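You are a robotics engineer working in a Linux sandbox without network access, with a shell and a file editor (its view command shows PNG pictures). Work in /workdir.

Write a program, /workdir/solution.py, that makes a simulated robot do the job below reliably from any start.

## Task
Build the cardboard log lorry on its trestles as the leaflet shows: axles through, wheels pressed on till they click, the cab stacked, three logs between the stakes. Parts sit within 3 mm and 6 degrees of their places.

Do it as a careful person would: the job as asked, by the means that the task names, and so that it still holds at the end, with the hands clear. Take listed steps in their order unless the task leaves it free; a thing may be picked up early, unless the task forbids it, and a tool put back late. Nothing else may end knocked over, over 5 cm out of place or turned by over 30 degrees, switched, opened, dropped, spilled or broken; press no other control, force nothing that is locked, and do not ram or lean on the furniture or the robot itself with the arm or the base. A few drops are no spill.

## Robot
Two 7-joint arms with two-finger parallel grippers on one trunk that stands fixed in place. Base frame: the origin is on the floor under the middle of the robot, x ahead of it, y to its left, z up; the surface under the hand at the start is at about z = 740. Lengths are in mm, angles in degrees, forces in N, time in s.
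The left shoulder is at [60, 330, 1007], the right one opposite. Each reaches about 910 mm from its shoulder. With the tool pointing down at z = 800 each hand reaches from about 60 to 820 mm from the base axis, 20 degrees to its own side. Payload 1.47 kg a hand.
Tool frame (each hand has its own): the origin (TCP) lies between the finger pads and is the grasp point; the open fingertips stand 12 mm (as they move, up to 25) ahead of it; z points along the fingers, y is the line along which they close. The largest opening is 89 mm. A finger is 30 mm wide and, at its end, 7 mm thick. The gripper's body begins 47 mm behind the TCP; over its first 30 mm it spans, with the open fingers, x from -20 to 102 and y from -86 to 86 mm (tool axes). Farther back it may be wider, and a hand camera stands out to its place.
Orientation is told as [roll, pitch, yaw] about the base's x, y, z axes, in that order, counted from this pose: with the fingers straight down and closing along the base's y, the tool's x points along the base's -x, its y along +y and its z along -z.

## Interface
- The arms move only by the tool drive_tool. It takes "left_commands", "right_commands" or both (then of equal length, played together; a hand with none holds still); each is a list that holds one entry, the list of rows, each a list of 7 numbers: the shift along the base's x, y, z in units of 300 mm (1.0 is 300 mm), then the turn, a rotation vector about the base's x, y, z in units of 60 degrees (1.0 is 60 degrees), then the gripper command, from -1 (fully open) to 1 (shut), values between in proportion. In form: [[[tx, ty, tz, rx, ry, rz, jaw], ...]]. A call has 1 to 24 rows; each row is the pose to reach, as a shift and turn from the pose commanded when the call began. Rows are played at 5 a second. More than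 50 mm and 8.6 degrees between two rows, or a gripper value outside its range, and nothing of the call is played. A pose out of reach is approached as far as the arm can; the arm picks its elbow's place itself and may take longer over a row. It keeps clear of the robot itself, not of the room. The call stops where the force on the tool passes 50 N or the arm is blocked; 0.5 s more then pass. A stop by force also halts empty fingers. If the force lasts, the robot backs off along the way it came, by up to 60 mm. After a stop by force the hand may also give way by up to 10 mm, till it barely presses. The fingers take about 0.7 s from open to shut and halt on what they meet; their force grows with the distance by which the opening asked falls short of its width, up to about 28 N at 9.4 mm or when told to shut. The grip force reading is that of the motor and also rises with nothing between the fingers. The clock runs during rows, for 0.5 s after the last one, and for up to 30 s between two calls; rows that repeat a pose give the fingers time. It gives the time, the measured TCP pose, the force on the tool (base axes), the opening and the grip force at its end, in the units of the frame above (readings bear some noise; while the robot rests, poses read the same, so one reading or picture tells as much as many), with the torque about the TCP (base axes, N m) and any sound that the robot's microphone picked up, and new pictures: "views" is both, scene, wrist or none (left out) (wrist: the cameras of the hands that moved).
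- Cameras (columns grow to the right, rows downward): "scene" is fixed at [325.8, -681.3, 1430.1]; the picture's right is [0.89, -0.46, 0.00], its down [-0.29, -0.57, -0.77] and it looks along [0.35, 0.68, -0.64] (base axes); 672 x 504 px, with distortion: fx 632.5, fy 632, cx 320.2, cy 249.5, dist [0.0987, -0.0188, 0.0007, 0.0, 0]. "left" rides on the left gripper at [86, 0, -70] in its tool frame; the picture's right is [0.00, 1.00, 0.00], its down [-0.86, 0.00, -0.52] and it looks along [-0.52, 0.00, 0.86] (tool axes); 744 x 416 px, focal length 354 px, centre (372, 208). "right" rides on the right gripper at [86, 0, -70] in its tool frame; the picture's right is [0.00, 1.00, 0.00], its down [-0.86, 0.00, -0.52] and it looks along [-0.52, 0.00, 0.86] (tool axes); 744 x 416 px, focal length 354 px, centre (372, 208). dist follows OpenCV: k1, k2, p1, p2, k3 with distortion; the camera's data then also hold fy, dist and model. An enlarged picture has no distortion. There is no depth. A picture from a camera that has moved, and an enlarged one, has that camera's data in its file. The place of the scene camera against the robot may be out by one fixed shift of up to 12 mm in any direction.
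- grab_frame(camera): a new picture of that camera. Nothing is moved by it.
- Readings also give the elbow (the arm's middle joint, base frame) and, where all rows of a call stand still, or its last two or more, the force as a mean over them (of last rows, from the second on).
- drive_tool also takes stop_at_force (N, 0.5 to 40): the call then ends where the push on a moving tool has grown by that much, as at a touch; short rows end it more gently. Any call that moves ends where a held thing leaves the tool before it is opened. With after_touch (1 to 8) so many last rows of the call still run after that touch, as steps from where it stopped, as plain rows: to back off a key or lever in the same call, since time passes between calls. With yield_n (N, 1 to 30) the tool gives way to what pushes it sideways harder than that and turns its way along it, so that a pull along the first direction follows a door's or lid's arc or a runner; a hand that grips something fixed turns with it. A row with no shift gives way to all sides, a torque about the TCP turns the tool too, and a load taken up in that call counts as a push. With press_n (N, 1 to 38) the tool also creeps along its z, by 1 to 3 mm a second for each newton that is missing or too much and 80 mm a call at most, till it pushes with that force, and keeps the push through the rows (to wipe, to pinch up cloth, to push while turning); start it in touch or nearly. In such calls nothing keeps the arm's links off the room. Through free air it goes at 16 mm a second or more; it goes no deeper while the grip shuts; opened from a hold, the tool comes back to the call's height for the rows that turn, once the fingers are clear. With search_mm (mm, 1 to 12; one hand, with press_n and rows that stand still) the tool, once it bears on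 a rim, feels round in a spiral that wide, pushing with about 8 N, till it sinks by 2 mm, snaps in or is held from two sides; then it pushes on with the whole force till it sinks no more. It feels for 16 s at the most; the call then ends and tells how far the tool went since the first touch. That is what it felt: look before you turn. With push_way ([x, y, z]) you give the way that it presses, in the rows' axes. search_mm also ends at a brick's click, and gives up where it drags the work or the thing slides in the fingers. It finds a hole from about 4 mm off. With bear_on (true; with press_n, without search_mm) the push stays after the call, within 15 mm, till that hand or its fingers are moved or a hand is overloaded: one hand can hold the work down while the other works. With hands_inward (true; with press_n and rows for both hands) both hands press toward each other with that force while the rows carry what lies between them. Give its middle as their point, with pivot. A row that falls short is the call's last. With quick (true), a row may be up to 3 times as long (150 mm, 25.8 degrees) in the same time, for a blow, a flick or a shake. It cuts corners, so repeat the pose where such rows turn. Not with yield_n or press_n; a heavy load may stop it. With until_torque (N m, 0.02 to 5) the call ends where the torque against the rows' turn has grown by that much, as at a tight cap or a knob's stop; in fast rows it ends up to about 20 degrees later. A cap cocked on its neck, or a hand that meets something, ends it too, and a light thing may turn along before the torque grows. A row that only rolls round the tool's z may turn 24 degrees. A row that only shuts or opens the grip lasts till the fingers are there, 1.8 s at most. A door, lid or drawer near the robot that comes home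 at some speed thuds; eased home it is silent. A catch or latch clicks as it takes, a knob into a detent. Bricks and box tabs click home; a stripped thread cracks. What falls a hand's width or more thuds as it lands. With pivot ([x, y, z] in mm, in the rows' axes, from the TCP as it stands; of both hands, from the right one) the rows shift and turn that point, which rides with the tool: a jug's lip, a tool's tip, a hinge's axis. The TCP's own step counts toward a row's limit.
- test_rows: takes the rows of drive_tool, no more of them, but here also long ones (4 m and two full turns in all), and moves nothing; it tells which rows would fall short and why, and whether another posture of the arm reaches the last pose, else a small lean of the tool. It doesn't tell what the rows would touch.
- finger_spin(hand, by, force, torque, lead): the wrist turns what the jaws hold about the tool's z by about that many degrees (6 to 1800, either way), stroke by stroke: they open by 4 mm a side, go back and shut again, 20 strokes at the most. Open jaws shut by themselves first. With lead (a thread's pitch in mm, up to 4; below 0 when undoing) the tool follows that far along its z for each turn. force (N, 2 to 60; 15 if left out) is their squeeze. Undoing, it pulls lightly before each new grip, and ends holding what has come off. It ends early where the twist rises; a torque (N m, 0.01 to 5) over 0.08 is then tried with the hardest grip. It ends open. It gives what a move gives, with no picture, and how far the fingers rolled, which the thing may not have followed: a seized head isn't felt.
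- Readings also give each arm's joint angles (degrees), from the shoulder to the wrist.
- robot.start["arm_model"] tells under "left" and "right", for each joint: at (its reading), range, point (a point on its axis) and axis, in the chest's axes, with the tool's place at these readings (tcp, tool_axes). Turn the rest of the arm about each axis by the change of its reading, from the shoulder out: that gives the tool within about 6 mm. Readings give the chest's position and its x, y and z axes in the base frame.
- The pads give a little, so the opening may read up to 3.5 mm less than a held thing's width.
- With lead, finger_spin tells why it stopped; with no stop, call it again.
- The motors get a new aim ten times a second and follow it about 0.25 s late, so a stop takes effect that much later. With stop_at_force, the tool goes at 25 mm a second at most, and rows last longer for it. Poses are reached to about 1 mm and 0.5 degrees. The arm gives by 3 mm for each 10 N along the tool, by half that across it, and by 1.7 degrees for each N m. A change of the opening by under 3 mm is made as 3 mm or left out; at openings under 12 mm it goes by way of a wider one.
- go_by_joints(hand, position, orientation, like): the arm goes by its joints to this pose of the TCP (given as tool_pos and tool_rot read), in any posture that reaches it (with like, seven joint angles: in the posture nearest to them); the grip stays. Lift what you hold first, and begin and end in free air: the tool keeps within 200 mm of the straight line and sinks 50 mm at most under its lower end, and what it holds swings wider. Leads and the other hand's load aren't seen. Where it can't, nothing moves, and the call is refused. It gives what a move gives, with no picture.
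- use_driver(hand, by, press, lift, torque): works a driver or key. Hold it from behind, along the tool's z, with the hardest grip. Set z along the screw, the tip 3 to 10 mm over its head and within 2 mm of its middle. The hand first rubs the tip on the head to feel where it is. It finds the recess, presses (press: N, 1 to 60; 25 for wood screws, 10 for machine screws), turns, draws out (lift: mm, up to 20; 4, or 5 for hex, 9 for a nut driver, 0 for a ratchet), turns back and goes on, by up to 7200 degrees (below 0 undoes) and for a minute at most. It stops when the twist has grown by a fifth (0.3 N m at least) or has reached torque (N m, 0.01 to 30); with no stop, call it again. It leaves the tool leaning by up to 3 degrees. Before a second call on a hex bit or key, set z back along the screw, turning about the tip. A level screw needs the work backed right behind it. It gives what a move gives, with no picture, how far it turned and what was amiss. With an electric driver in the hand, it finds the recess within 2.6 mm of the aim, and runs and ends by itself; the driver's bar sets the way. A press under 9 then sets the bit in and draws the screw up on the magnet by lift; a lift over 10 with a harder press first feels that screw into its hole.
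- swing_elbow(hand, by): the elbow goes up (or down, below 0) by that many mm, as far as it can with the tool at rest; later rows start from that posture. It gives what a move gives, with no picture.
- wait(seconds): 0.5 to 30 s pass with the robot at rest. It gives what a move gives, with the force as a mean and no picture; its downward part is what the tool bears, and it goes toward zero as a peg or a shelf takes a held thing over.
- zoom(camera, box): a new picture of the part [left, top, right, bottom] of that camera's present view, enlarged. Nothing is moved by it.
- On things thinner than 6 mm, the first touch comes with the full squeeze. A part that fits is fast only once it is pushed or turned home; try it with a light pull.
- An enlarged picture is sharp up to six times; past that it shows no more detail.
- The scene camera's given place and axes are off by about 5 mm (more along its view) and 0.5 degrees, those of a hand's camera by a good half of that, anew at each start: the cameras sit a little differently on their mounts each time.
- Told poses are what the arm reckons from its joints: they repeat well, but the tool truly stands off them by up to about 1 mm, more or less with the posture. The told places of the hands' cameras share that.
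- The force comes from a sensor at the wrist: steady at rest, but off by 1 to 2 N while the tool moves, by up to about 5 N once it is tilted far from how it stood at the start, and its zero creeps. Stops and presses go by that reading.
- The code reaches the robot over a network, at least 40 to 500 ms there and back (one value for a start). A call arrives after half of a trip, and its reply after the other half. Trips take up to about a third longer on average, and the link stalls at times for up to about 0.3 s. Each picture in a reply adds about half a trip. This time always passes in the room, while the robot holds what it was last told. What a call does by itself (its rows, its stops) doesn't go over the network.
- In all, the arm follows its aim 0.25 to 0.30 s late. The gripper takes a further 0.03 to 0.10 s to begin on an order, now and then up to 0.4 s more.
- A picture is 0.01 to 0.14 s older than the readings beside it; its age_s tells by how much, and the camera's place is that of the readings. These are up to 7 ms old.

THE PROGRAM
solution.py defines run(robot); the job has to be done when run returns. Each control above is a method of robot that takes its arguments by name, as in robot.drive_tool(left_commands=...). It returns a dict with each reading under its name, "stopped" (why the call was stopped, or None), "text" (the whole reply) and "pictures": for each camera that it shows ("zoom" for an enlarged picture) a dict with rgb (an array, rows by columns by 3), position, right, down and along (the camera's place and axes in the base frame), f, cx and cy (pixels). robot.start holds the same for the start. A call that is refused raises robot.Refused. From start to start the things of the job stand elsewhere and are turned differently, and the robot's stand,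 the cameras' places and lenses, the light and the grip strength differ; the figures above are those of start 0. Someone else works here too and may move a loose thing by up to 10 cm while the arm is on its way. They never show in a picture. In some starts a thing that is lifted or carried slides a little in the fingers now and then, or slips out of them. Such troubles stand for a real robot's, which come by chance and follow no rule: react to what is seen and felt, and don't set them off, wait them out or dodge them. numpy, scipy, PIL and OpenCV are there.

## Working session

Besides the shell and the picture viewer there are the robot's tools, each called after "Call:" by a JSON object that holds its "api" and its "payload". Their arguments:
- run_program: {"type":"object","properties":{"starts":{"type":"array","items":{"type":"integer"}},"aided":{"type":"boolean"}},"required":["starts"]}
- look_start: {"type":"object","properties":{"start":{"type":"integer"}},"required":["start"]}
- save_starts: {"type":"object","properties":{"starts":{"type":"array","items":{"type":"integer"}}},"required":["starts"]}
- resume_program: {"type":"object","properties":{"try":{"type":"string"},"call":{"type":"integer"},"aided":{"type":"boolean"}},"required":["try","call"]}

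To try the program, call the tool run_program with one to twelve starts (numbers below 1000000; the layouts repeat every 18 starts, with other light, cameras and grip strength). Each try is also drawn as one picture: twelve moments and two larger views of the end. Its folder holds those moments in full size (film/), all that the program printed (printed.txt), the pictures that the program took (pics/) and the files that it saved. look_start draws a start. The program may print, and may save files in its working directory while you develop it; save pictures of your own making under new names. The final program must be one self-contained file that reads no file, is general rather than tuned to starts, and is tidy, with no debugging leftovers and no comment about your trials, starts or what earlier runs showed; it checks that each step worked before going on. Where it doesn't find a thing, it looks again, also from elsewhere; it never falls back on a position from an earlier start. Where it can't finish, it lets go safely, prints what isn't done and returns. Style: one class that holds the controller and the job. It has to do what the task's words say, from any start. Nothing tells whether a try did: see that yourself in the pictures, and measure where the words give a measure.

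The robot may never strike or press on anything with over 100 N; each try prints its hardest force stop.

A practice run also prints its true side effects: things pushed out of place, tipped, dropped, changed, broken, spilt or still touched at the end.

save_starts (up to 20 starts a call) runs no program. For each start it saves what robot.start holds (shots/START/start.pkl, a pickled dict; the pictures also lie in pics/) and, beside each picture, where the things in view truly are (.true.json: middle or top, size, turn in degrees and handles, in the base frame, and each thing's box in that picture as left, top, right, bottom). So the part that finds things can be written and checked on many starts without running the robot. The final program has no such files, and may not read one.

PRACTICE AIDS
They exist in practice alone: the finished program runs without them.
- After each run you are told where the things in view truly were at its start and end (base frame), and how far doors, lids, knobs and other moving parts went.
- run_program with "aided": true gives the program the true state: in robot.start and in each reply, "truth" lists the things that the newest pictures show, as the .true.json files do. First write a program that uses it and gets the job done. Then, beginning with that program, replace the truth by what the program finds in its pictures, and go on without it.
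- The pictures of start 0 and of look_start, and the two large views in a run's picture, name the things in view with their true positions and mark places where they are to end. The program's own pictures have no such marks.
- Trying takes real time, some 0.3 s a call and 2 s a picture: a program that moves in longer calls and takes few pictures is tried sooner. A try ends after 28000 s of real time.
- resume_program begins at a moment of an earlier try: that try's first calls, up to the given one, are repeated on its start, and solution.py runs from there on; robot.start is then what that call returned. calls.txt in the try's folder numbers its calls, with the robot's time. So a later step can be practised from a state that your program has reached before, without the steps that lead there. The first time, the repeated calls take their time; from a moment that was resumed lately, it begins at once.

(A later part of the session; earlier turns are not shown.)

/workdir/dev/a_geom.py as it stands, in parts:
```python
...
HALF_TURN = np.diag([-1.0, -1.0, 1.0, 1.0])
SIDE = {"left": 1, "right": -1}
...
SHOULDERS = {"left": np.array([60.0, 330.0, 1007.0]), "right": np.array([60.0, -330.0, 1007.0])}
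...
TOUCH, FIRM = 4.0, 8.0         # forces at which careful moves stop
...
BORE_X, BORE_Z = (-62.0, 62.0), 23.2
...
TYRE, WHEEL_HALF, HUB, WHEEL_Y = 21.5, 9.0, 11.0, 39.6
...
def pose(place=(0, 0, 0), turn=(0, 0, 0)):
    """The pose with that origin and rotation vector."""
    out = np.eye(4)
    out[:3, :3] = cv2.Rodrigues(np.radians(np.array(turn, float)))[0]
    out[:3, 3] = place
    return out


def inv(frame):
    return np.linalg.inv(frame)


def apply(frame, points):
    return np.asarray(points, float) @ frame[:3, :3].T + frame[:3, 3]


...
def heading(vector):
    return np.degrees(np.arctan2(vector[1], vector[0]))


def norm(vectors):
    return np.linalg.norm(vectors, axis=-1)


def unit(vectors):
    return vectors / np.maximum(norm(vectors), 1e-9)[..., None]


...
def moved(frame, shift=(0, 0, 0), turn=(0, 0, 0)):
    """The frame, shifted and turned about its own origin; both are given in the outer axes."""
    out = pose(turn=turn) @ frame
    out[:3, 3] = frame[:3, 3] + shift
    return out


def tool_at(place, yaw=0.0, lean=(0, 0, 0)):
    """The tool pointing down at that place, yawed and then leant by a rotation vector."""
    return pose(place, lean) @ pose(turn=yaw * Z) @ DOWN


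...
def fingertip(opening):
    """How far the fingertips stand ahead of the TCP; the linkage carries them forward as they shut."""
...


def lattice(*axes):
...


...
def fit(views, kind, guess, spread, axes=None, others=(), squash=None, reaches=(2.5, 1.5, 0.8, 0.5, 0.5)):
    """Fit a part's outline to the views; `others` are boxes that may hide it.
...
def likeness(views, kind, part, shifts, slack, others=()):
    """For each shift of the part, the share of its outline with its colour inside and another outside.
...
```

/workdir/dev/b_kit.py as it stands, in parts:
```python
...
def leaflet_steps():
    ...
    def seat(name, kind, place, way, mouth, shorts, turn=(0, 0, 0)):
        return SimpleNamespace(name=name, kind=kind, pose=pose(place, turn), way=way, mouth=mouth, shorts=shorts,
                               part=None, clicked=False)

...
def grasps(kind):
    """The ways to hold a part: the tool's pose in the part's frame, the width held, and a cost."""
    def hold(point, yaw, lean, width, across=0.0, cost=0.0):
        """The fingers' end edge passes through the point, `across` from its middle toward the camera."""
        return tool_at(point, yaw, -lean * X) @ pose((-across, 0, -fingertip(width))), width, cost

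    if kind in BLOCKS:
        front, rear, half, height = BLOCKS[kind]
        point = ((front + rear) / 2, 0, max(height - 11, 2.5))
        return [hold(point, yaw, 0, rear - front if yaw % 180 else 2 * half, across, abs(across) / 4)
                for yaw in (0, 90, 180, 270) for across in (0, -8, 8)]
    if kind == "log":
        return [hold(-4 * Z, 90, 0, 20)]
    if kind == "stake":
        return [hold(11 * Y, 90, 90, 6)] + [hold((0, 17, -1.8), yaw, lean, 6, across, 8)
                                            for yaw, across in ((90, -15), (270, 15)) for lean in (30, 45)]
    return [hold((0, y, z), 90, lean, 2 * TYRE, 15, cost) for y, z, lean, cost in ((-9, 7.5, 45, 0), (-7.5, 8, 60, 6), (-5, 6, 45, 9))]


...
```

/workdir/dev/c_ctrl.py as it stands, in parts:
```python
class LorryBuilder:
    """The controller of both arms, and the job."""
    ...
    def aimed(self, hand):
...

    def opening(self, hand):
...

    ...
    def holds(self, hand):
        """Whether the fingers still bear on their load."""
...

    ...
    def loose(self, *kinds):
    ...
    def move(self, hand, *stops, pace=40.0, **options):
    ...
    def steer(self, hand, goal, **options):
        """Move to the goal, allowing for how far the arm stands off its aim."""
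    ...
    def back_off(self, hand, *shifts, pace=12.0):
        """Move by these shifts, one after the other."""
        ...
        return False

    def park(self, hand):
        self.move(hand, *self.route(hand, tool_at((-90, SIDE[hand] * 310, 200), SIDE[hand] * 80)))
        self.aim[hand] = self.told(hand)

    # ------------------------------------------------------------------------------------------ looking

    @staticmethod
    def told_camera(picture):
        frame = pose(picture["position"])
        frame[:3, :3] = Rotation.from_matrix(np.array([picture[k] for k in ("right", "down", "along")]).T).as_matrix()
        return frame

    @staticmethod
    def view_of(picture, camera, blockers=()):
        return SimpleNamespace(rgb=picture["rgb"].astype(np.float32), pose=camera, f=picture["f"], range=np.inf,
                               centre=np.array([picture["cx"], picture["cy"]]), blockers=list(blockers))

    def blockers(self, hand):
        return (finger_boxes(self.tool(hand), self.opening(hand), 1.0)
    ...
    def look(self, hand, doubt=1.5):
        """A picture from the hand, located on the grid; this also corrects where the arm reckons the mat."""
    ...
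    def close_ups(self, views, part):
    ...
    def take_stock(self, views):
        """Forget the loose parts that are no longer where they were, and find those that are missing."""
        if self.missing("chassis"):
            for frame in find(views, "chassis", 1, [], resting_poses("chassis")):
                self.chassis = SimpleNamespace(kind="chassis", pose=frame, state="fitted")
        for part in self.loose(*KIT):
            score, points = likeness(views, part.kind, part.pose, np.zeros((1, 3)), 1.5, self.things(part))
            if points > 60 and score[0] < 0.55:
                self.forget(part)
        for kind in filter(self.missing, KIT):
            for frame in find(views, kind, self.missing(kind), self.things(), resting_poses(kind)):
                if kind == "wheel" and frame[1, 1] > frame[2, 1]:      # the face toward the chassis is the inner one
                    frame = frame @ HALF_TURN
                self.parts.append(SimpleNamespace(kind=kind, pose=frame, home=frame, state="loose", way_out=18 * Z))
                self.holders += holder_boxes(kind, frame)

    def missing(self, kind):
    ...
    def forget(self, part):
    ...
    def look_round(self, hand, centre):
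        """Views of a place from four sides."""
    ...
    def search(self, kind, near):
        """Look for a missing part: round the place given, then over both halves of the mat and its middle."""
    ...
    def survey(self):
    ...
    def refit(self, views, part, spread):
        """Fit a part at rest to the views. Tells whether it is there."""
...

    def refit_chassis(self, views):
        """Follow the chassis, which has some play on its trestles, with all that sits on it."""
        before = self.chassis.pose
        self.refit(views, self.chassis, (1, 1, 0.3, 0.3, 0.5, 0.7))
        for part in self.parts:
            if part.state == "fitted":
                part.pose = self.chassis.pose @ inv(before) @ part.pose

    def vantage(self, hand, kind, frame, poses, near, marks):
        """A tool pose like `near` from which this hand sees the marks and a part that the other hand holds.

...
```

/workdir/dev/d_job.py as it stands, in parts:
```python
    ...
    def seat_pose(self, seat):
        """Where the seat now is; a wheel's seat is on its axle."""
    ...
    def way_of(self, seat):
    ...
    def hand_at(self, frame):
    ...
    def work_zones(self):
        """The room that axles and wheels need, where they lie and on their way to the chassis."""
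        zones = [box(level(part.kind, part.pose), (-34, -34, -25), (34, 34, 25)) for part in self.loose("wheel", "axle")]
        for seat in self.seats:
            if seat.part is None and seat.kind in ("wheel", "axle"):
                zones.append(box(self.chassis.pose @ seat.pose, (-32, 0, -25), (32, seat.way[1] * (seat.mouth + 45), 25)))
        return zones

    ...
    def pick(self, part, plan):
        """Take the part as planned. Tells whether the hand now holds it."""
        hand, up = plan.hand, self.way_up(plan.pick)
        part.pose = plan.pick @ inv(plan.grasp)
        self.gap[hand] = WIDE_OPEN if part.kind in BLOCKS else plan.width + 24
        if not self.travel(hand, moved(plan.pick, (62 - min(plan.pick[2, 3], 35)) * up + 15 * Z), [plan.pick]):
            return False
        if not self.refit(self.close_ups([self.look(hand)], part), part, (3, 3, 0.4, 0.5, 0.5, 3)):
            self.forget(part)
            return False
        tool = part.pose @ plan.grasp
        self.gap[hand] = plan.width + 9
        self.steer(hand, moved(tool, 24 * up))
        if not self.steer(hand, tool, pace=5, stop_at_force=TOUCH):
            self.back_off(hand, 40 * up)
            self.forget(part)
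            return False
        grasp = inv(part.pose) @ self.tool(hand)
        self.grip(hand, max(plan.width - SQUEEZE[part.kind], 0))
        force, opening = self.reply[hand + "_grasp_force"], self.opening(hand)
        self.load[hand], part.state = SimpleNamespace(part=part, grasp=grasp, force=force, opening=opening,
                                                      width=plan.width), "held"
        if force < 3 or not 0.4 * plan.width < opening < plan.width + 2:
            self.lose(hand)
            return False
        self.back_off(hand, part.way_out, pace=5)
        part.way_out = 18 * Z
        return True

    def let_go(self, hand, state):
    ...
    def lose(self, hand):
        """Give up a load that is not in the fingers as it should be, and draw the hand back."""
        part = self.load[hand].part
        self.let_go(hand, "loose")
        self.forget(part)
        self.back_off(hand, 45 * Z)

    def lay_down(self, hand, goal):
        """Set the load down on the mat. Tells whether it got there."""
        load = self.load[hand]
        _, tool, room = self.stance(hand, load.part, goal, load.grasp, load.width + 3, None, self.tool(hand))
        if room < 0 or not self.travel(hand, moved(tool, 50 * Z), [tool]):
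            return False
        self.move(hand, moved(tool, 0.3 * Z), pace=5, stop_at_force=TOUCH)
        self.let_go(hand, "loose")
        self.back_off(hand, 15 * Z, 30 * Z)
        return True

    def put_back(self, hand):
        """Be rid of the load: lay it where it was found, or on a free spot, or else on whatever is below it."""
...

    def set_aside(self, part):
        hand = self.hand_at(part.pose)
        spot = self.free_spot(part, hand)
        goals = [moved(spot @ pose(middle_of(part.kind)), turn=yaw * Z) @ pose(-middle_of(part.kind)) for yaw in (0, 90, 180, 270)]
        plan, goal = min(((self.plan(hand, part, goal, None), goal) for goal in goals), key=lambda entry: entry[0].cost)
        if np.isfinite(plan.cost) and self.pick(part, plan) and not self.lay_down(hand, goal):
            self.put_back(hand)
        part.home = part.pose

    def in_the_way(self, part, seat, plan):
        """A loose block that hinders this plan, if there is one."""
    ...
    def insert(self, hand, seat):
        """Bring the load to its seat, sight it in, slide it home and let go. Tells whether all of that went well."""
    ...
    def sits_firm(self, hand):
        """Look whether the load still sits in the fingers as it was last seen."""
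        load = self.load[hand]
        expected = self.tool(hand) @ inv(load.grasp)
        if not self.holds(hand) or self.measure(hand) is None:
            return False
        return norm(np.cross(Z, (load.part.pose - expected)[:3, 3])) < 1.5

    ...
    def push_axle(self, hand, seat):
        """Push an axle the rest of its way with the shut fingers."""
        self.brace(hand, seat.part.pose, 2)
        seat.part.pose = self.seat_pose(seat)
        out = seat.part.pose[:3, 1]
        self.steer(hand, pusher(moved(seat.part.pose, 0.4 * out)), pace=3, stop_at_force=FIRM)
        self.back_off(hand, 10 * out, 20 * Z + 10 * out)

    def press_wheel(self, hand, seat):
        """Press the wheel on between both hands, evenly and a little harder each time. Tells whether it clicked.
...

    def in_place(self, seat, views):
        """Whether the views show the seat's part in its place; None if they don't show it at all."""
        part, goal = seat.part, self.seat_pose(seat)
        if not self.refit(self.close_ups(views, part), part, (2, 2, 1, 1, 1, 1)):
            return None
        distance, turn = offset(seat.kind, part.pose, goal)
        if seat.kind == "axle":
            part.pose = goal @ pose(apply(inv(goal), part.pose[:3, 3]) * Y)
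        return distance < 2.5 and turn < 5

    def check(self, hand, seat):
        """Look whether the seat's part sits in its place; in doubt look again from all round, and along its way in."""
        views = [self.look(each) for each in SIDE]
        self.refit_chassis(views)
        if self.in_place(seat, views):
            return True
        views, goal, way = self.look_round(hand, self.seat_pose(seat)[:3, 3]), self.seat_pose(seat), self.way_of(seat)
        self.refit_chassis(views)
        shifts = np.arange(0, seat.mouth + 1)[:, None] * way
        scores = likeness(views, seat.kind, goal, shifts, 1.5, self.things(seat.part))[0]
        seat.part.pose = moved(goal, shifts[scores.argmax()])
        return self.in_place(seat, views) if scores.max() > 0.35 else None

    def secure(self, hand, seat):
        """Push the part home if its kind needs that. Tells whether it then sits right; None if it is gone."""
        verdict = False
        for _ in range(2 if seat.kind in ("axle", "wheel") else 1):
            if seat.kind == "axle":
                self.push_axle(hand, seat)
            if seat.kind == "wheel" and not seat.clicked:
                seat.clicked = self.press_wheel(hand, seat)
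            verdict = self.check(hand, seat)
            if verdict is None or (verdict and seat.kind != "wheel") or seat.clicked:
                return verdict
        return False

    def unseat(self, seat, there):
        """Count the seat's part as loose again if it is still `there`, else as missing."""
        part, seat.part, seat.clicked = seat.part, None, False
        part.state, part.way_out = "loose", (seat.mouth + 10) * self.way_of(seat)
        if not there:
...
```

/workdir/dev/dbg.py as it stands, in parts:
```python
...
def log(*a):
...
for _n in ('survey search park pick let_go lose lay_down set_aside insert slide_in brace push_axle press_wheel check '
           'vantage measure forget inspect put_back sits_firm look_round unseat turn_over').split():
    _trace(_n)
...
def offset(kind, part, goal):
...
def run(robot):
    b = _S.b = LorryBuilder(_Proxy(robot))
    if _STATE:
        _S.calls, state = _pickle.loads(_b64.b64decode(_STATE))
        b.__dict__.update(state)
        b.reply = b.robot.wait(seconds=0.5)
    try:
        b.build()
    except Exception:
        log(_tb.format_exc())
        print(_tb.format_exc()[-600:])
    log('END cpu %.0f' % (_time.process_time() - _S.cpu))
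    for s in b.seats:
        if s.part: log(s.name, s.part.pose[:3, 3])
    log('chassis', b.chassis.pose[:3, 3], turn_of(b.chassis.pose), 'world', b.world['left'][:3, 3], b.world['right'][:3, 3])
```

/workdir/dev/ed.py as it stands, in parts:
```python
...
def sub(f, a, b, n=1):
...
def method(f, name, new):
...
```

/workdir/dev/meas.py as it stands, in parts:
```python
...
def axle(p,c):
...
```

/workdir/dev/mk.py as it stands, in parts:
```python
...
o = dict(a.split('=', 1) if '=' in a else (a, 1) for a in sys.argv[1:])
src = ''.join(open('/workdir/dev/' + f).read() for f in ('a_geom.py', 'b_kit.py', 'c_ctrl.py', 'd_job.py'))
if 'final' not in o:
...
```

```bash
cd /workdir/dev && cat > e8.py <<'EOF'
from ed import *
K, C, D, A = 'b_kit.py', 'c_ctrl.py', 'd_job.py', 'a_geom.py'
sub(D, "(32, seat.way[1] * (seat.mouth + 45), 25)", "(32, seat.mouth + 45, 25)")
sub(C, '''    @staticmethod
    def round_about(hand, centre, yaws):
        """Tool poses from which the camera looks at the place from several sides."""
        return [tool_at((*centre[:2], 185), SIDE[hand] * yaw) @ pose(95 * X) for yaw in yaws]
''', '''    def round_about(self, hand, centre, yaws):
        """Tool poses from which the camera looks at the place from several sides, drawn in to the arm's reach."""
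        inward = unit((apply(inv(self.world[hand]), SHOULDERS[hand]) - [*centre[:2], 0]) * [1, 1, 0])
        for yaw in yaws:
            ideal = tool_at((*centre[:2], 185), SIDE[hand] * yaw) @ pose(95 * X)
            tools = [moved(ideal, k * inward, np.cross(inward, Z) * max(k, 0) / 8) for k in (0, 15, -20, 30, -40, 45, 60, 90, -80)]
            yield from [tool for tool in tools if self.reaches(hand, tool)][:1]
''')
sub(K, '''        return [hold(11 * Y, 90, 90, 6)] + [hold((0, 17, -1.8), yaw, lean, 6, across, 8)
                                            for yaw, across in ((90, -15), (270, 15)) for lean in (30, 45)]
''', '''        return ([hold(11 * Y, 90, 90, 6)] + [hold(12 * Y, yaw, lean, 6, 0, 2) for yaw in (90, 270) for lean in (70, 50)]
                + [hold((0, 17, -1.8), yaw, lean, 6, across, 12) for yaw, across in ((90, -15), (270, 15)) for lean in (30, 45)])
''')
method(C, 'refit_chassis', '''
    def refit_chassis(self, views):
        """Follow the chassis, which has some play on its trestles, with all that sits on it."""
        before = self.chassis.pose
        self.chassis.pose = pose(before[:3, 3] * [1, 1, 0], heading(before[:3, 0]) * Z)
        self.refit(views, self.chassis, (1, 1, 0.2, 0.15, 0.15, 0.7))
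        for part in self.parts:
            if part.state == "fitted":
                part.pose = self.chassis.pose @ inv(before) @ part.pose
''')
method(C, 'measure', '''
    def measure(self, hand, anew=True):
        """Find with both cameras how the load sits in the fingers, `anew` or near how it sat. Returns the views."""
        load = self.load[hand]
        part, views = load.part, [self.look(each) for each in SIDE]
        tool, things = self.tool(hand), self.things()
        part.pose, best = tool @ inv(load.grasp), -1.0
        slides = lattice(np.arange(-20, 21, 2.0), [0], np.arange(-20, 21, 2.0))
        for turn in range(-36, 37, 4) if anew else ():
            guess = tool @ pose(fingertip(load.opening) * Z, turn * Y) @ pose(-fingertip(load.opening) * Z) @ inv(load.grasp)
            scores = likeness(views, part.kind, guess, slides @ tool[:3, :3].T, 1.5 if part.kind == "stake" else 2.5, things)[0]
            scores -= 0.002 * (norm(slides) + abs(turn))
            if scores.max() > best:
                part.pose, best = moved(guess, tool[:3, :3] @ slides[scores.argmax()]), scores.max()
        squash = max(1 - self.opening(hand) / load.width, 0) * (part.kind in ("wheel", "axle"))
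        part.pose, share, count = fit(self.close_ups(views, part), part.kind, part.pose, (3, 1, 3, 1, 4, 1), tool, things,
                                      squash, reaches=(3, 2, 1.2, 0.7, 0.5, 0.4))
        self.refit_chassis(views)
        if share < 0.5 or count < 20:
            return None
        load.grasp = inv(part.pose) @ tool
        return views
''')
sub(D, "self.measure(hand) is None:\n            return False\n        return norm(np.cross(Z", "self.measure(hand, anew=False) is None:\n            return False\n        return norm(np.cross(Z")
sub(D, '''        self.move(hand, moved(tool, 0.3 * Z), pace=5, stop_at_force=TOUCH)
        self.let_go(hand, "loose")
''', '''        self.move(hand, moved(tool, 16 * Z), pace=5, stop_at_force=TOUCH)
        self.steer(hand, moved(tool, 0.3 * Z), pace=4, stop_at_force=TOUCH)
        if (self.tool(hand) - tool)[2, 3] > 3:
            self.back_off(hand, 30 * Z)
            return False
        self.let_go(hand, "loose")
''')
sub(D, '''        self.back_off(hand, part.way_out, pace=5)
        part.way_out = 18 * Z
        return True
''', '''        gripped = self.aimed(hand)
        if part.way_out is None:
            self.back_off(hand, 18 * Z, pace=5)
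        elif not self.move(hand, moved(gripped, part.way_out), pace=2, stop_at_force=TOUCH) and self.holds(hand):
            self.move(hand, gripped, pace=3, stop_at_force=TOUCH)
            self.let_go(hand, "fast")
            self.back_off(hand, 45 * Z)
            return False
        part.way_out = None
        return True
''')
sub(C, "way_out=18 * Z", "way_out=None")
sub(D, "        part.pose = self.seat_pose(seat)\n" if False else "        seat.part.pose = self.seat_pose(seat)\n        return self.clicks > clicks", "        seat.part.pose = self.seat_pose(seat)\n        return self.clicks > clicks")
s = open(D).read()
s = s[:s.index("    def in_place(self")] + '''    def in_place(self, seat, views):
        """Whether the views show the seat's part in its place; None if they don't show it at all."""
        part, goal = seat.part, self.chassis.pose @ seat.pose
        if not self.refit(self.close_ups(views, part), part, (2, 2, 1, 1, 1, 1)):
            return None
        distance, turn = offset(seat.kind, part.pose, goal)
        if seat.kind in ("axle", "wheel"):
            part.pose = goal @ pose(apply(inv(goal), part.pose[:3, 3]) * Y)
        return distance < 2.8 and turn < 5.5

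    def check(self, hand, seat):
        """Look whether the seat's part sits in its place; in doubt look again from all round, and along its way in."""
        views = [self.look(each) for each in SIDE]
        self.refit_chassis(views)
        if self.in_place(seat, views):
            return True
        views = self.look_round(hand, self.seat_pose(seat)[:3, 3])
        self.refit_chassis(views)
        goal, shifts = self.seat_pose(seat), np.arange(0, seat.mouth + 1)[:, None] * self.way_of(seat)
        scores = likeness(views, seat.kind, goal, shifts, 1.5, self.things(seat.part))[0] - 0.005 * norm(shifts)
        seat.part.pose = moved(goal, shifts[scores.argmax()])
        return self.in_place(seat, views)

    def secure(self, hand, seat):
        """Push the part home if its kind needs that. Tells whether it then sits right; None if it is gone."""
        for _ in range(2 if seat.kind in ("axle", "wheel") else 1):
            if seat.kind == "wheel" and self.press_wheel(hand, seat):
                return True
            if seat.kind == "axle":
                self.push_axle(hand, seat)
            verdict = self.check(hand, seat)
            if verdict is None or (verdict and seat.kind != "wheel"):
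                return verdict
        return False

    def take_off(self, seat):
        """Take a part that sits badly off the lorry and lay it back. Tells whether it came off."""
        part = seat.part
        part.state, part.way_out = "loose", (seat.mouth + 10) * self.way_of(seat)
        hand = self.hand_at(part.home)
        plan = self.plan(hand, part, part.home, None)
        if np.isfinite(plan.cost) and plan.room > -0.5 and self.pick(part, plan):
            self.put_back(hand)
            if seat.kind == "wheel":                                   # it may click with its other face inward
                part.pose = part.home = part.pose @ HALF_TURN
        elif any(part is other for other in self.parts):
            part.state = "fitted"
            return False
        return True

    def choose(self, seat):
        """The loose part that is best fitted to the seat, and the plan for it."""
        way = self.way_of(seat)
        goal = moved(self.seat_pose(seat), seat.shorts[-1] * way)
        options = []
        for part in self.loose(seat.kind):
            plan = self.plan(self.hand_at(goal if way[2] < 0.5 else part.pose), part, goal, way)
            if np.isfinite(plan.cost):
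                options.append((plan.cost + 0.01 * norm((part.pose - goal)[:3, 3]), part, plan))
        if not options:
            raise RuntimeError(f"no {seat.kind} was found that a hand can fit")
        return min(options, key=lambda option: option[0])[1:]

    def install(self, seat):
        """Fetch a part and fit it to the seat; look round and start over when that goes wrong."""
        trouble_at = self.seat_pose(seat)[:3, 3] if self.missing(seat.kind) else None
        for _ in range(8):
            if trouble_at is not None:
                self.search(seat.kind, trouble_at)
            part, plan = self.choose(seat)
            hand, trouble_at = plan.hand, part.pose[:3, 3]
            hindrance = self.in_the_way(part, seat, plan)
            if hindrance:
                trouble_at = None if self.set_aside(hindrance) else hindrance.pose[:3, 3]
            elif self.pick(part, plan):
                inserted, trouble_at = self.insert(hand, seat), self.tool(hand)[:3, 3]
                if not inserted:
                    self.put_back(hand)
                    continue
                seat.part = part
                seat.done = self.secure(hand, seat)
                if seat.done is None:
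                    self.forget(part)
                elif seat.done or not self.take_off(seat):
                    return
                seat.part = None
        raise RuntimeError(f"the {seat.name} could not be fitted")

    def build(self):
        try:
            if self.chassis is None:
                self.survey()
            for seat in self.seats:
                if seat.part is None:
                    self.install(seat)
        except (RuntimeError, self.robot.Refused) as trouble:
            print("Stopped:", trouble)
        for hand in SIDE:
            if self.load[hand]:
                self.put_back(hand)
            self.park(hand)
        undone = [seat.name for seat in self.seats if not seat.done]
        print("Not done: " + ", ".join(undone) if undone else "The lorry is built.")


def run(robot):
    LorryBuilder(robot).build()
'''
open(D, 'w').write(s)
sub(K, "part=None, clicked=False", "part=None, done=False")
sub(D, '''        if np.isfinite(plan.cost) and self.pick(part, plan) and not self.lay_down(hand, goal):
            self.put_back(hand)
        part.home = part.pose
''', '''        if not (np.isfinite(plan.cost) and self.pick(part, plan)):
            return False
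        part.home = goal
        self.put_back(hand)
        return not self.missing(part.kind)
''')
sub(D, '''    def set_aside(self, part):
''', '''    def set_aside(self, part):
        """Move a block to a free spot. Tells whether that went well."""
''')
sub(D, '''self.let_go(hand, "fast")''', '''self.let_go(hand, "loose")''')
sub(D, '''        seat.part.pose = self.seat_pose(seat)
        return self.clicks > clicks''', '''        if self.clicks > clicks:
            axle.pose = self.chassis.pose @ pose((seat.pose[0, 3], WHEEL_Y, BORE_Z))
        seat.part.pose = self.seat_pose(seat)
        return self.clicks > clicks''')
sub('dbg.py', "unseat turn_over", "take_off")
sub('dbg.py', "    log('chassis', b.chassis", "    if b.chassis: log('chassis', b.chassis")
EOF
python e8.py && python mk.py && cat > ev.sh <<'EOF'
#!/bin/bash
# ev.sh RUN: the unusual events of a run
for d in /workdir/runs/$1*; do echo "== $(basename $d)"; grep -a "INSTALL\|= press_wheel False\|= check False\|look_round [lr]\|= insert False\|= slide_in False\|= sits_firm False\|take_off\|= pick False\|search [a-z]* \[\|thud\|put_back\|set_aside [bw]\|Traceback\|blocked\|passed\|= lay_down False" $d/log.txt | sed 's/^\[ *\([0-9]*\) *[0-9.]*\]/\1/; s/ cpu [0-9.]*//; s/  */ /g; s/>.*\(heard: [a-z]*\).*/\1/; s/>.*\(stopped.*\)/\1/; s/==== INSTALL/#/' | cut -c1-60 | awk '/#/{h=$0; next} {if(h!="") {printf "\n%s: ", h; h=""}; printf "%s | ", $0}' | cut -c1-${W:-700}; echo; done
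EOF
chmod +x ev.sh; cat > sc.py <<'EOF'
# score a "truly, at the end" line given on stdin
import sys,re,numpy as np
for line in sys.stdin:
    items=[(m[0].strip(),np.array([float(x) for x in m[1].split(',')]),float(m[2])) for m in re.findall(r'([a-z ]+) middle \[([^\]]*)\], turned (-?[0-9.]+)',line)]
    ch=[i for i in items if i[0]=='lorry chassis']
    if not ch: continue
    c=ch[0]; a=np.radians(c[2]+90); R=np.array([[np.cos(a),np.sin(a),0],[-np.sin(a),np.cos(a),0],[0,0,1]])
    G={'wheel axle':[(62,0,-32),(-62,0,-32)],'wheel':[(62,-39.6,-32),(-62,-39.6,-32)],'bonnet':[(-64,0,1)],'window block':[(-52,0,22)],'cab roof':[(-52,0,36)],'stake':[(x,y,4) for x in(4,72) for y in(24,-24)],'log':[(38,-10.5,-0.5),(38,10.5,-0.5),(38,0,16.5)]}
    out=[]
    for n,p,t in items:
        if n in G: out.append('%s %.1f'%(n.split()[-1],min(np.linalg.norm(R@(p-c[1])-g) for g in G[n])))
    print(len(out),'; '.join(out))
EOF
```

```text
1659 lines
```

Call:
{"api": "run_program", "payload": {"starts": [19,21,22,25]}}

```text
start 19: the program ran to its end; ended at 462 s after 237 calls; force stops 0; side effects: lorry axle0 broken; picture: runs/018_start19/film.png
truly, at the start (base frame, mm): wheel axle middle [509.0, 147.0, 770.0], turned -94.0 degrees; wheel axle middle [584.0, 147.0, 770.0], turned -94.0 degrees; bonnet middle [625.0, -147.0, 759.0], turned 154.0 degrees; window block middle [575.0, -321.0, 758.0], turned 89.0 degrees; cab roof middle [419.0, -325.0, 760.0], turned -90.0 degrees; stake middle [437.0, -180.0, 773.0], turned -90.0 degrees; stake middle [437.0, -224.0, 773.0], turned -90.0 degrees; stake middle [393.0, -180.0, 773.0], turned -90.0 degrees; stake middle [393.0, -224.0, 773.0], turned -90.0 degrees; log middle [417.0, 245.0, 761.0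], turned -90.0 degrees; log middle [417.0, 180.0, 761.0], turned -90.0 degrees; log middle [417.0, 115.0, 761.0], turned -90.0 degrees; wheel middle [509.0, -214.0, 770.0], turned 164.0 degrees; wheel middle [584.0, -214.0, 770.0], turned 164.0 degrees; lorry chassis middle [514.0, -55.0, 803.0], turned -90.0 degrees; lorry board middle [489.0, -55.0, 763.0], turned -90.0 degrees
truly, at the end (base frame, mm): wheel axle middle [381.0, -6.0, 768.0], turned -179.0 degrees; bonnet middle [511.0, -366.0, 759.0], turned 90.0 degrees; window block middle [575.0, -321.0, 758.0], turned 89.0 degrees; cab roof middle [419.0, -325.0, 760.0], turned -90.0 degrees; log middle [417.0, 245.0, 761.0], turned -90.0 degrees; log middle [417.0, 180.0, 761.0], turned -90.0 degrees; log middle [417.0, 115.0, 761.0], turned -90.0 degrees; wheel middle [584.0, -214.0, 770.0], turned -180.0 degrees; lorry chassis middle [312.0, -13.0, 777.0], turned -90.0 degrees; lorry board middle [489.0, -55.0, 763.0], turned -90.0 degrees
Stopped: no axle was found that a hand can fit
Not done: rear axle, front wheel, rear wheel, bonnet, window, roof, stake 1, stake 2, stake 3, stake 4, log 1, log 2, log 3

start 21: the program ran to its end; ended at 1233 s after 692 calls; force stops 0; side effects: none; picture: runs/018_start21/film.png
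truly, at the start (base frame, mm): wheel axle middle [509.0, 147.0, 770.0], turned -93.0 degrees; wheel axle middle [584.0, 147.0, 770.0], turned -93.0 degrees; bonnet middle [552.0, -144.0, 759.0], turned 59.0 degrees; window block middle [610.0, -270.0, 758.0], turned 113.0 degrees; cab roof middle [419.0, -325.0, 760.0], turned -90.0 degrees; stake middle [437.0, -180.0, 773.0], turned -90.0 degrees; stake middle [437.0, -224.0, 773.0], turned -90.0 degrees; stake middle [393.0, -180.0, 773.0], turned -90.0 degrees; stake middle [393.0, -224.0, 773.0], turned -90.0 degrees; log middle [417.0, 245.0, 761.0], turned -90.0 degrees; log middle [417.0, 180.0, 761.0], turned -90.0 degrees; log middle [417.0, 115.0, 761.0], turned -90.0 degrees; wheel middle [509.0, -214.0, 770.0], turned 158.0 degrees; wheel middle [584.0, -214.0, 770.0], turned 158.0 degrees; lorry chassis middle [514.0, -55.0, 803.0], turned -90.0 degrees; lorry board middle [489.0, -55.0, 763.0], turned -90.0 degrees
truly, at the end (base frame, mm): wheel axle middle [576.0, -54.0, 771.0], turned -179.0 degrees; wheel axle middle [452.0, -55.0, 771.0], turned -179.0 degrees; bonnet middle [450.0, -56.0, 804.0], turned -89.0 degrees; window block middle [462.0, -55.0, 825.0], turned -89.0 degrees; cab roof middle [462.0, -55.0, 839.0], turned -89.0 degrees; stake middle [518.0, -78.0, 807.0], turned -94.0 degrees; stake middle [585.0, -30.0, 807.0], turned -88.0 degrees; stake middle [517.0, -31.0, 807.0], turned -50.0 degrees; stake middle [575.0, -30.0, 796.0], turned -141.0 degrees; log middle [417.0, 245.0, 761.0], turned -90.0 degrees; log middle [417.0, 180.0, 761.0], turned -90.0 degrees; log middle [417.0, 115.0, 761.0], turned -90.0 degrees; wheel middle [452.0, -94.0, 771.0], turned -179.0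 degrees; wheel middle [576.0, -93.0, 771.0], turned -179.0 degrees; lorry chassis middle [514.0, -55.0, 803.0], turned -89.0 degrees; lorry board middle [489.0, -55.0, 763.0], turned -90.0 degrees
Stopped: the stake 4 could not be fitted
Not done: stake 4, log 1, log 2, log 3

start 22: the program ran to its end; ended at 608 s after 417 calls; force stops 0; side effects: none; picture: runs/018_start22/film.png
truly, at the start (base frame, mm): wheel axle middle [609.0, 197.0, 770.0], turned -94.0 degrees; wheel axle middle [684.0, 197.0, 770.0], turned -94.0 degrees; bonnet middle [738.0, -233.0, 759.0], turned 109.0 degrees; window block middle [589.0, -275.0, 758.0], turned -90.0 degrees; cab roof middle [519.0, -275.0, 760.0], turned -90.0 degrees; stake middle [537.0, -130.0, 773.0], turned -90.0 degrees; stake middle [537.0, -174.0, 773.0], turned -90.0 degrees; stake middle [493.0, -130.0, 773.0], turned -90.0 degrees; stake middle [493.0, -174.0, 773.0], turned -90.0 degrees; log middle [517.0, 295.0, 761.0], turned -90.0 degrees; log middle [517.0, 230.0, 761.0], turned -90.0 degrees; log middle [517.0, 165.0, 761.0], turned -90.0 degrees; wheel middle [609.0, -164.0, 770.0], turned 150.0 degrees; wheel middle [684.0, -164.0, 770.0], turned 150.0 degrees; lorry chassis middle [614.0, -5.0, 803.0], turned -90.0 degrees; lorry board middle [589.0, -5.0, 763.0], turned -90.0 degrees
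truly, at the end (base frame, mm): wheel axle middle [676.0, -4.0, 770.0], turned 0.0 degrees; wheel axle middle [552.0, -5.0, 771.0], turned -180.0 degrees; bonnet middle [550.0, -5.0, 804.0], turned -90.0 degrees; window block middle [562.0, -5.0, 825.0], turned -90.0 degrees; cab roof middle [562.0, -5.0, 839.0], turned -90.0 degrees; stake middle [618.0, 19.0, 807.0], turned -84.0 degrees; stake middle [618.0, -28.0, 807.0], turned -81.0 degrees; stake middle [685.0, 20.0, 807.0], turned -78.0 degrees; stake middle [686.0, -28.0, 807.0], turned -82.0 degrees; log middle [653.0, -5.0, 820.0], turned -89.0 degrees; log middle [652.0, 5.0, 803.0], turned -89.0 degrees; log middle [652.0, -15.0, 802.0], turned -89.0 degrees; wheel middle [552.0, -44.0, 771.0], turned -180.0 degrees; wheel middle [676.0, -43.0, 770.0], turned 0.0 degrees; lorry chassis middle [614.0, -4.0, 803.0], turned -90.0 degrees; lorry board middle [589.0, -5.0, 763.0], turned -90.0 degrees
The lorry is built.

start 25: the program ran to its end; ended at 790 s after 505 calls; force stops 0; side effects: none; picture: runs/018_start25/film.png
truly, at the start (base frame, mm): wheel axle middle [559.0, 247.0, 770.0], turned -93.0 degrees; wheel axle middle [634.0, 247.0, 770.0], turned -93.0 degrees; bonnet middle [596.0, -179.0, 759.0], turned 159.0 degrees; window block middle [639.0, -62.0, 758.0], turned -169.0 degrees; cab roof middle [469.0, -225.0, 760.0], turned -90.0 degrees; stake middle [487.0, -80.0, 773.0], turned -90.0 degrees; stake middle [487.0, -124.0, 773.0], turned -90.0 degrees; stake middle [443.0, -80.0, 773.0], turned -90.0 degrees; stake middle [443.0, -124.0, 773.0], turned -90.0 degrees; log middle [467.0, 345.0, 761.0], turned -90.0 degrees; log middle [467.0, 280.0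, 761.0], turned -90.0 degrees; log middle [467.0, 215.0, 761.0], turned -90.0 degrees; wheel middle [559.0, -114.0, 770.0], turned 145.0 degrees; wheel middle [634.0, -114.0, 770.0], turned 145.0 degrees; lorry chassis middle [564.0, 45.0, 803.0], turned -90.0 degrees; lorry board middle [539.0, 45.0, 763.0], turned -90.0 degrees
truly, at the end (base frame, mm): wheel axle middle [626.0, 44.0, 771.0], turned 180.0 degrees; wheel axle middle [502.0, 45.0, 771.0], turned 180.0 degrees; bonnet middle [500.0, 45.0, 804.0], turned -90.0 degrees; window block middle [512.0, 45.0, 825.0], turned -91.0 degrees; cab roof middle [512.0, 45.0, 839.0], turned -91.0 degrees; stake middle [636.0, 68.0, 807.0], turned -86.0 degrees; stake middle [568.0, 69.0, 807.0], turned -80.0 degrees; stake middle [636.0, 19.0, 807.0], turned -91.0 degrees; stake middle [568.0, 20.0, 807.0], turned -83.0 degrees; log middle [602.0, 44.0, 819.0], turned -91.0 degrees; log middle [602.0, 55.0, 803.0], turned -91.0 degrees; log middle [602.0, 33.0, 803.0], turned -91.0 degrees; wheel middle [502.0, 6.0, 771.0], turned 180.0 degrees; wheel middle [626.0, 5.0, 771.0], turned 0.0 degrees; lorry chassis middle [564.0, 45.0, 803.0], turned -90.0 degrees; lorry board middle [539.0, 45.0, 763.0], turned -90.0 degrees
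The lorry is built.
```

```bash
cd /workdir/dev && W=1100 ./ev.sh 018
```

```text
== 018_start19

18 # front axle: 18 set_aside bonnet[ 130.8 -103. -0.4] | 25 put_back right | 
59 # rear axle: 90 look_round left [86.78 39.06 23.17] | 100 = look_round list4 | 104 search axle [85.39 95.68 51.07] | 104 look_round left [40. 95.68] | 114 = look_round list4 | 127 = insert False | 127 put_back left | 134 search axle [ 86.99 151.82 36.04] | 134 look_round left [ 40. 151.82] | 143 = look_round list4 | 157 = insert False | 157 put_back left | 162 search axle [ 88.8 151.06 35.58] | 162 look_round left [ 40. 151.06] | 171 = look_round list4 | 185 = insert False | 185 put_back left | 189 = lay_down False | 195 search axle [ 86.27 151.53 35.3 ] | 195 look_round left [ 40. 151.53] | 204 = look_round list4 | 204 look_round left (-10, 200.00) | 214 = look_round list4 | 214 look_round right (-10, -200.00) | 224 = look_round list4 | 224 look_round right (0, 0) | 235 = look_round list4 | 

== 018_start21

18 # front axle: 18 set_aside bonnet[ 53.2 -82.6 -0.3] | 25 put_back right | 30 set_aside window[ 121. -215. -0.4] | 37 put_back right | 
210 # window: 214 = pick False | 214 search window [-110.8 -60.93 0.28] | 214 look_round right [-60. -60.93] | 224 = look_round list4 | 
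272 # stake 1: 288 = insert False | 288 put_back right | 293 search stake [ 28.35 23.33 117.71] | 293 look_round left [28.35 23.33] | 303 = look_round list4 | 323 = slide_in False | 358 = slide_in False | 
375 # stake 2: 388 = insert False | 388 put_back right | 393 search stake [ 96.99 22.55 117.59] | 393 look_round left [40. 22.55] | 407 = look_round list4 | 421 = insert False | 421 put_back right | 426 search stake [ 96.22 23.98 118.49] | 426 look_round left [40. 23.98] | 440 = look_round list4 | 473 look_round right [96.74 24.91 57.8 ] | 486 = look_round list4 | 490 search stake [108.6 11.51 126.6 ] | 490 look_round left [40. 11.51] | 504 = look_round list4 | 532 = slide_in False | 
549 # stake 3: 552 = pick False | 552 search stake [ -57.08 -176.1 25.7 ] | 552 look_round right [ -57.08 -176.1 ] | 562 = look_round list4 | 
586 # stake 4: 590 = pick False | 590 search stake [-189.88 41.05 -6.72] | 590 look_round left [-60. 41.05] | 599 = look_round list4 | 602 = pick False | 602 search stake [ -66.79 -115.35 3.11] | 602 look_round right [ -60. -115.35] | 612 = look_round list4 | 615 = pick False | 615 search stake [ 152.1 -296.18 1.31] | 615 look_round right [ 40. -250.] | 625 = look_round list4 | 628 = pick False | 628 search stake [152.77 -24.6 -0. ] | 628 look_round right [ 40. -24.6] | 638 = look_round list4 | 646 = pick False | 646 search stake [-3.38 37.23 28.73] | 646 look_round left [-3.38 37.23] | 657 = look_round list4 | 660 = pick False | 660 search stake [-153.09 299.79 -0.36] | 660 look_round left [-60. 250.] | 670 = look_round list4 | 673 = pick False | 673 search stake [47.12 38.02 26.55] | 673 look_round left [40. 38.02] | 682 = look_round list4 | 690 = pick False | 

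== 018_start22

== 018_start25

18 # front axle: 18 set_aside bonnet[ 52.8 -234.9 0.1] | 25 put_back right | 30 set_aside window[ 99.9 -107.2 -0.3] | 37 put_back right | 
208 # window: 211 = pick False | 211 search window [-110.44 -59.52 0.16] | 211 look_round right [-60. -59.52] | 220 = look_round list4 | 
268 # stake 1: 284 = insert False | 284 put_back right | 289 search stake [ 30.13 23.29 118.22] | 289 look_round left [30.13 23.29] | 299 = look_round list4 | 313 = insert False | 313 put_back right | 318 search stake [ 30.13 22.14 117.42] | 318 look_round left [30.13 22.14] | 328 = look_round list4 | 
```

```bash
cd /workdir/dev && grep -a "^\[ *\(8[0-9]\|9[0-9]\|1[01][0-9]\|12[0-2]\) " ../runs/018_start19/log.txt | grep -a "fit#\|find\|pick\|forget\|offset\|check" | sed 's/  */ /g; s/\[ /[/g' | cut -c1-170; ls ../runs/018_start19/f01[0-9]*
```

```text
[86 160.3] check left rear axle
[88 160.3] fit#10 chassis at [24.5 -0.01 -0.19] d [-0.53 0.14 -0.19] r [0.2 -0.02 -1.21] q 0.92 n 346
[90 160.3] fit#11 axle at [87.09 38.57 23.61] d [0.32 -0.48 0.44] r [-0.29 -0. 0.5 ] q 0.48 n 41
[100 180.4] fit#12 chassis at [24.52 -0.23 -0.02] d [0.03 -0.22 -0.02] r [-0. -0.02 0.01] q 0.96 n 999
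[104 180.4] fit#13 axle at [87.66 39.9 22.77] d [0.85 -1.04 -0.43] r [0.47 -0. 0.18] q 0.22 n 51
[104 180.4] forget axle[86.8 40.9 23.2]
[114 198.8] find axle 7.1s [([85.7, 41.2, 21.9], 0.7, 1.4)]
[114 198.8] pick axle[85.7 41.2 21.9] plan(left 14.9 w43 room 2.3 pick y91 l46 put y90 l45)
[117 212.2] fit#14 axle at [85.83 41.44 21.98] d [0.14 0.22 0.1 ] r [-0.49 -0.01 0.05] q 0.63 n 32
[121 217.7] = pick True cpu 0.3
../runs/018_start19/f010_chassis.jpg
../runs/018_start19/f011_axle.jpg
../runs/018_start19/f012_chassis.jpg
../runs/018_start19/f013_axle.jpg
../runs/018_start19/f014_axle.jpg
../runs/018_start19/f015_axle.jpg
../runs/018_start19/f016_chassis.jpg
../runs/018_start19/f017_axle.jpg
../runs/018_start19/f018_axle.jpg
../runs/018_start19/f019_chassis.jpg
```

```bash
cd /workdir/runs/018_start19 && python -c "
import cv2,numpy as np
a=cv2.imread('f011_axle.jpg');b=cv2.imread('f013_axle.jpg')
print(a.shape,b.shape)
cv2.imwrite('/tmp/m.jpg',np.vstack([a,b[:,:1488],b[:,1488:2976]]))"
```

```text
(416, 1488, 3) (416, 2976, 3)
```

View /tmp/m.jpg

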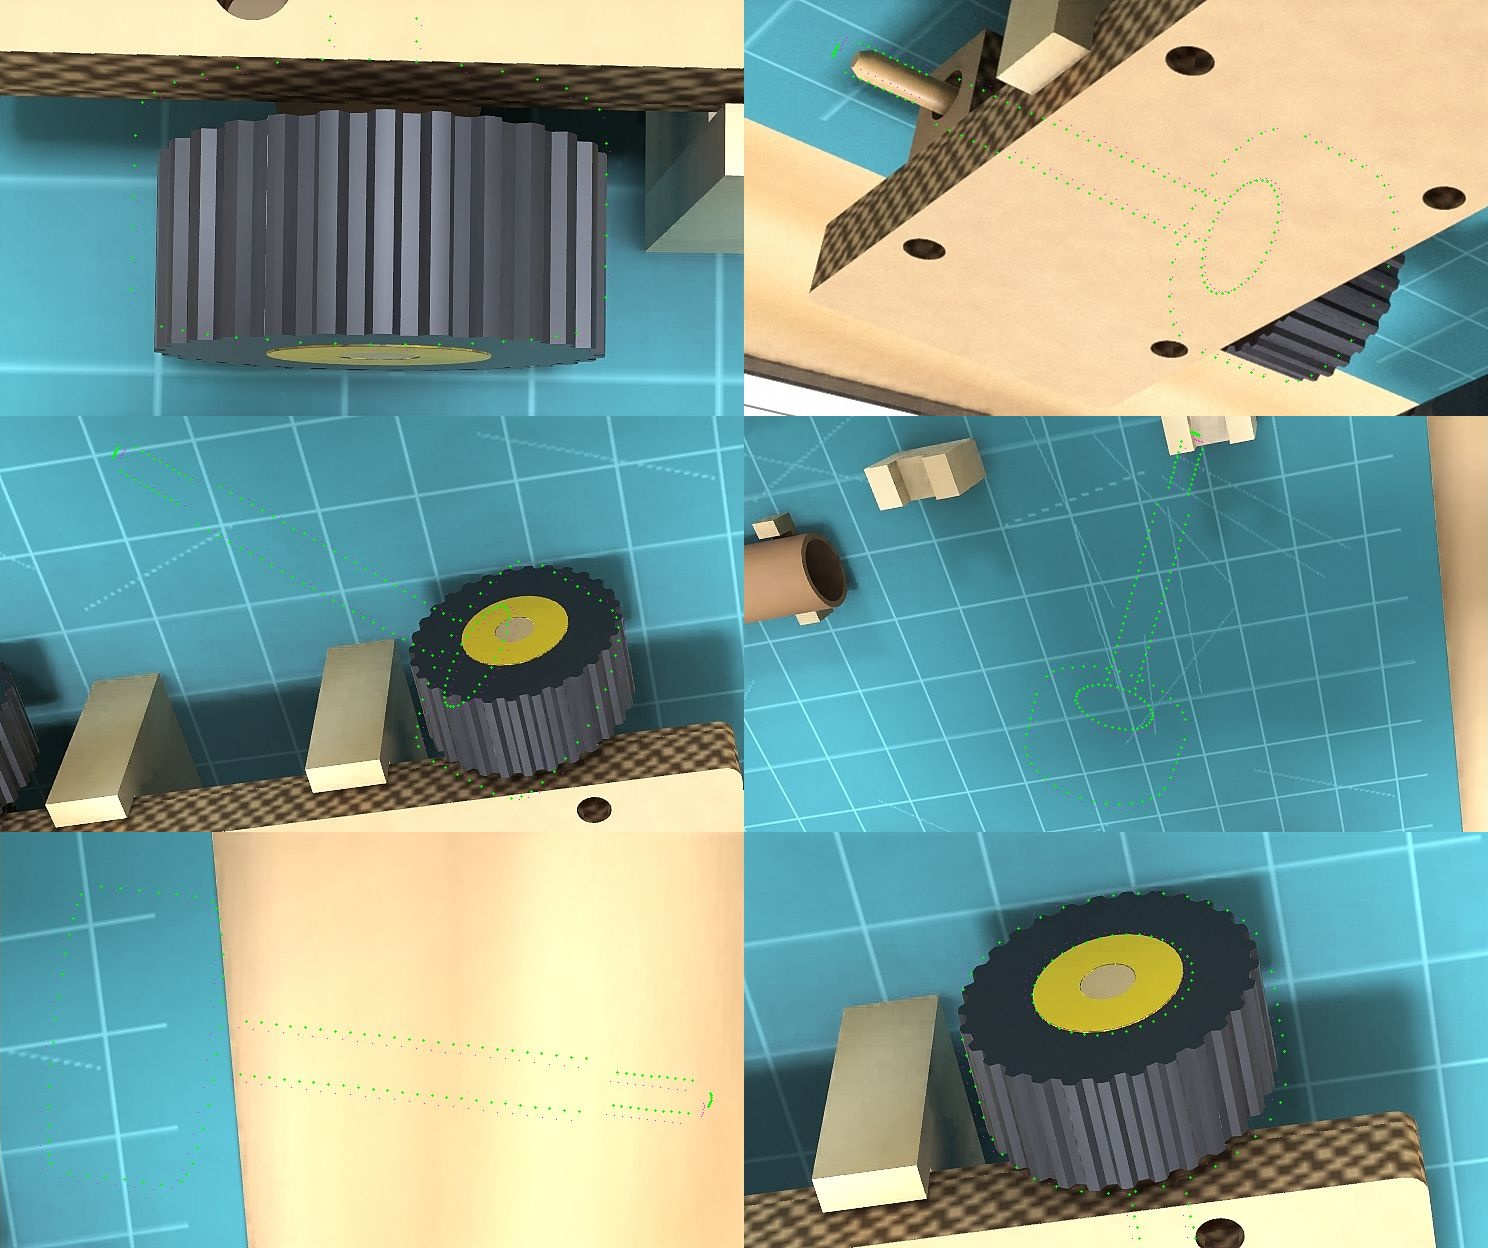

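```bash
cd /workdir/dev && grep -a "^\[ *\(26[89]\|27[0-9]\|28[0-9]\|30[0-9]\|31[0-3]\|33[0-9]\|34[0-5]\) " ../runs/018_start25/log.txt | grep -a "fit#\|find\|pick st\|forget\|offset\|vantage \[\|lay_down r\|= insert" | sed 's/  */ /g; s/\[ /[/g' | cut -c1-150
```

```text
[268 424.1] fit#36 roof at [-27.01 0.47 86.79] d [0.01 -0.47 -0.57] r [-0.02 -0.17 -0.05] q 0.74 n 175
[268 424.1] offset roof [0.02 -0.47 -0.57] 0.74 mm 0.2 deg
[268 424.1] pick stake[-52.2 -124.9 25.4] plan(right 0.0 w6 room 17.0 pick y170 l0 put y-180 l0)
[271 429.8] fit#37 stake at [-52.17 -125.41 25.33] d [0.02 -0.46 -0.07] r [-0.04 0.06 0.01] q 0.72 n 42
[276 439.6] = vantage [28.9 207.8 209. ] cpu 0.1
[284 458.2] fit#38 stake at [40.48 23.4 66.52] d [-0.55 -0.05 -1.03] r [0.2 0.21 0.16] q 0.31 n 36
[284 458.2] fit#39 chassis at [25.05 -0.09 -0.17] d [0.09 -0.11 -0.17] r [-0.16 -0.05 0.07] q 0.91 n 303
[284 458.2] = insert False cpu 1.6
[284 458.2] lay_down right [40. -240. 25.]
[302 496.7] fit#40 stake at [-95.59 -124.62 25.17] d [0.4 0.38 -0.04] r [0.07 -0.17 0.02] q 0.71 n 41
[308 512.5] = vantage [121. 183.5 208.9] cpu 0.1
[313 517.8] fit#41 stake at [23.74 33.81 66.55] d [0.37 0.04 -3.9 ] r [0.05 -0.78 0.08] q 0.49 n 57
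[313 517.8] fit#42 chassis at [25.19 -0.01 -0.01] d [0.14 0.08 -0.01] r [-0.17 0.01 0.13] q 0.88 n 282
[313 517.8] = insert False cpu 1.3
[313 517.8] lay_down right [110. -290. 25.]
[331 552.6] fit#43 stake at [-52. -169.63 25.28] d [-0.04 -0.74 0.03] r [-0.01 0.03 0.01] q 0.78 n 45
[337 567.8] = vantage [121.1 183.6 209. ] cpu 0.1
[342 573.2] fit#44 stake at [30.81 23.58 81.6 ] d [0.5 0.87 0.45] r [0.42 0.31 -0.03] q 0.85 n 64
[342 573.2] fit#45 chassis at [25.26 -0.04 -0.01] d [0.07 -0.02 -0.01] r [-0.2 -0. 0.01] q 0.91 n 298
```

```bash
cd /workdir/runs/018_start25 && ls pics | grep "^28[0-4].*png\|^3\(09\|1[0-3]\).*png" | tr '\n' ' '; python -c "
import cv2,numpy as np,glob
a=cv2.imread('f038_stake.jpg');b=cv2.imread('f041_stake.jpg')
c=np.hstack([cv2.imread(f) for f in sorted(glob.glob('pics/28[0-2]_[lr]*.png'))[:2]])
cv2.imwrite('/tmp/m.jpg',np.vstack([c,a,b]))"
```

```text
281_right.png 282_zoom.png Traceback (most recent call last):
  File "<string>", line 5, in <module>
    cv2.imwrite('/tmp/m.jpg',np.vstack([c,a,b]))
                             ~~~~~~~~~^^^^^^^^^
    return _nx.concatenate(arrs, 0, dtype=dtype, casting=casting)
           ~~~~~~~~~~~~~~~^^^^^^^^^^^^^^^^^^^^^^^^^^^^^^^^^^^^^^^
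ValueError: all the input array dimensions except for the concatenation axis must match exactly, but along dimension 1, the array at index 0 has size 744 and the array at index 1 has size 1488
```

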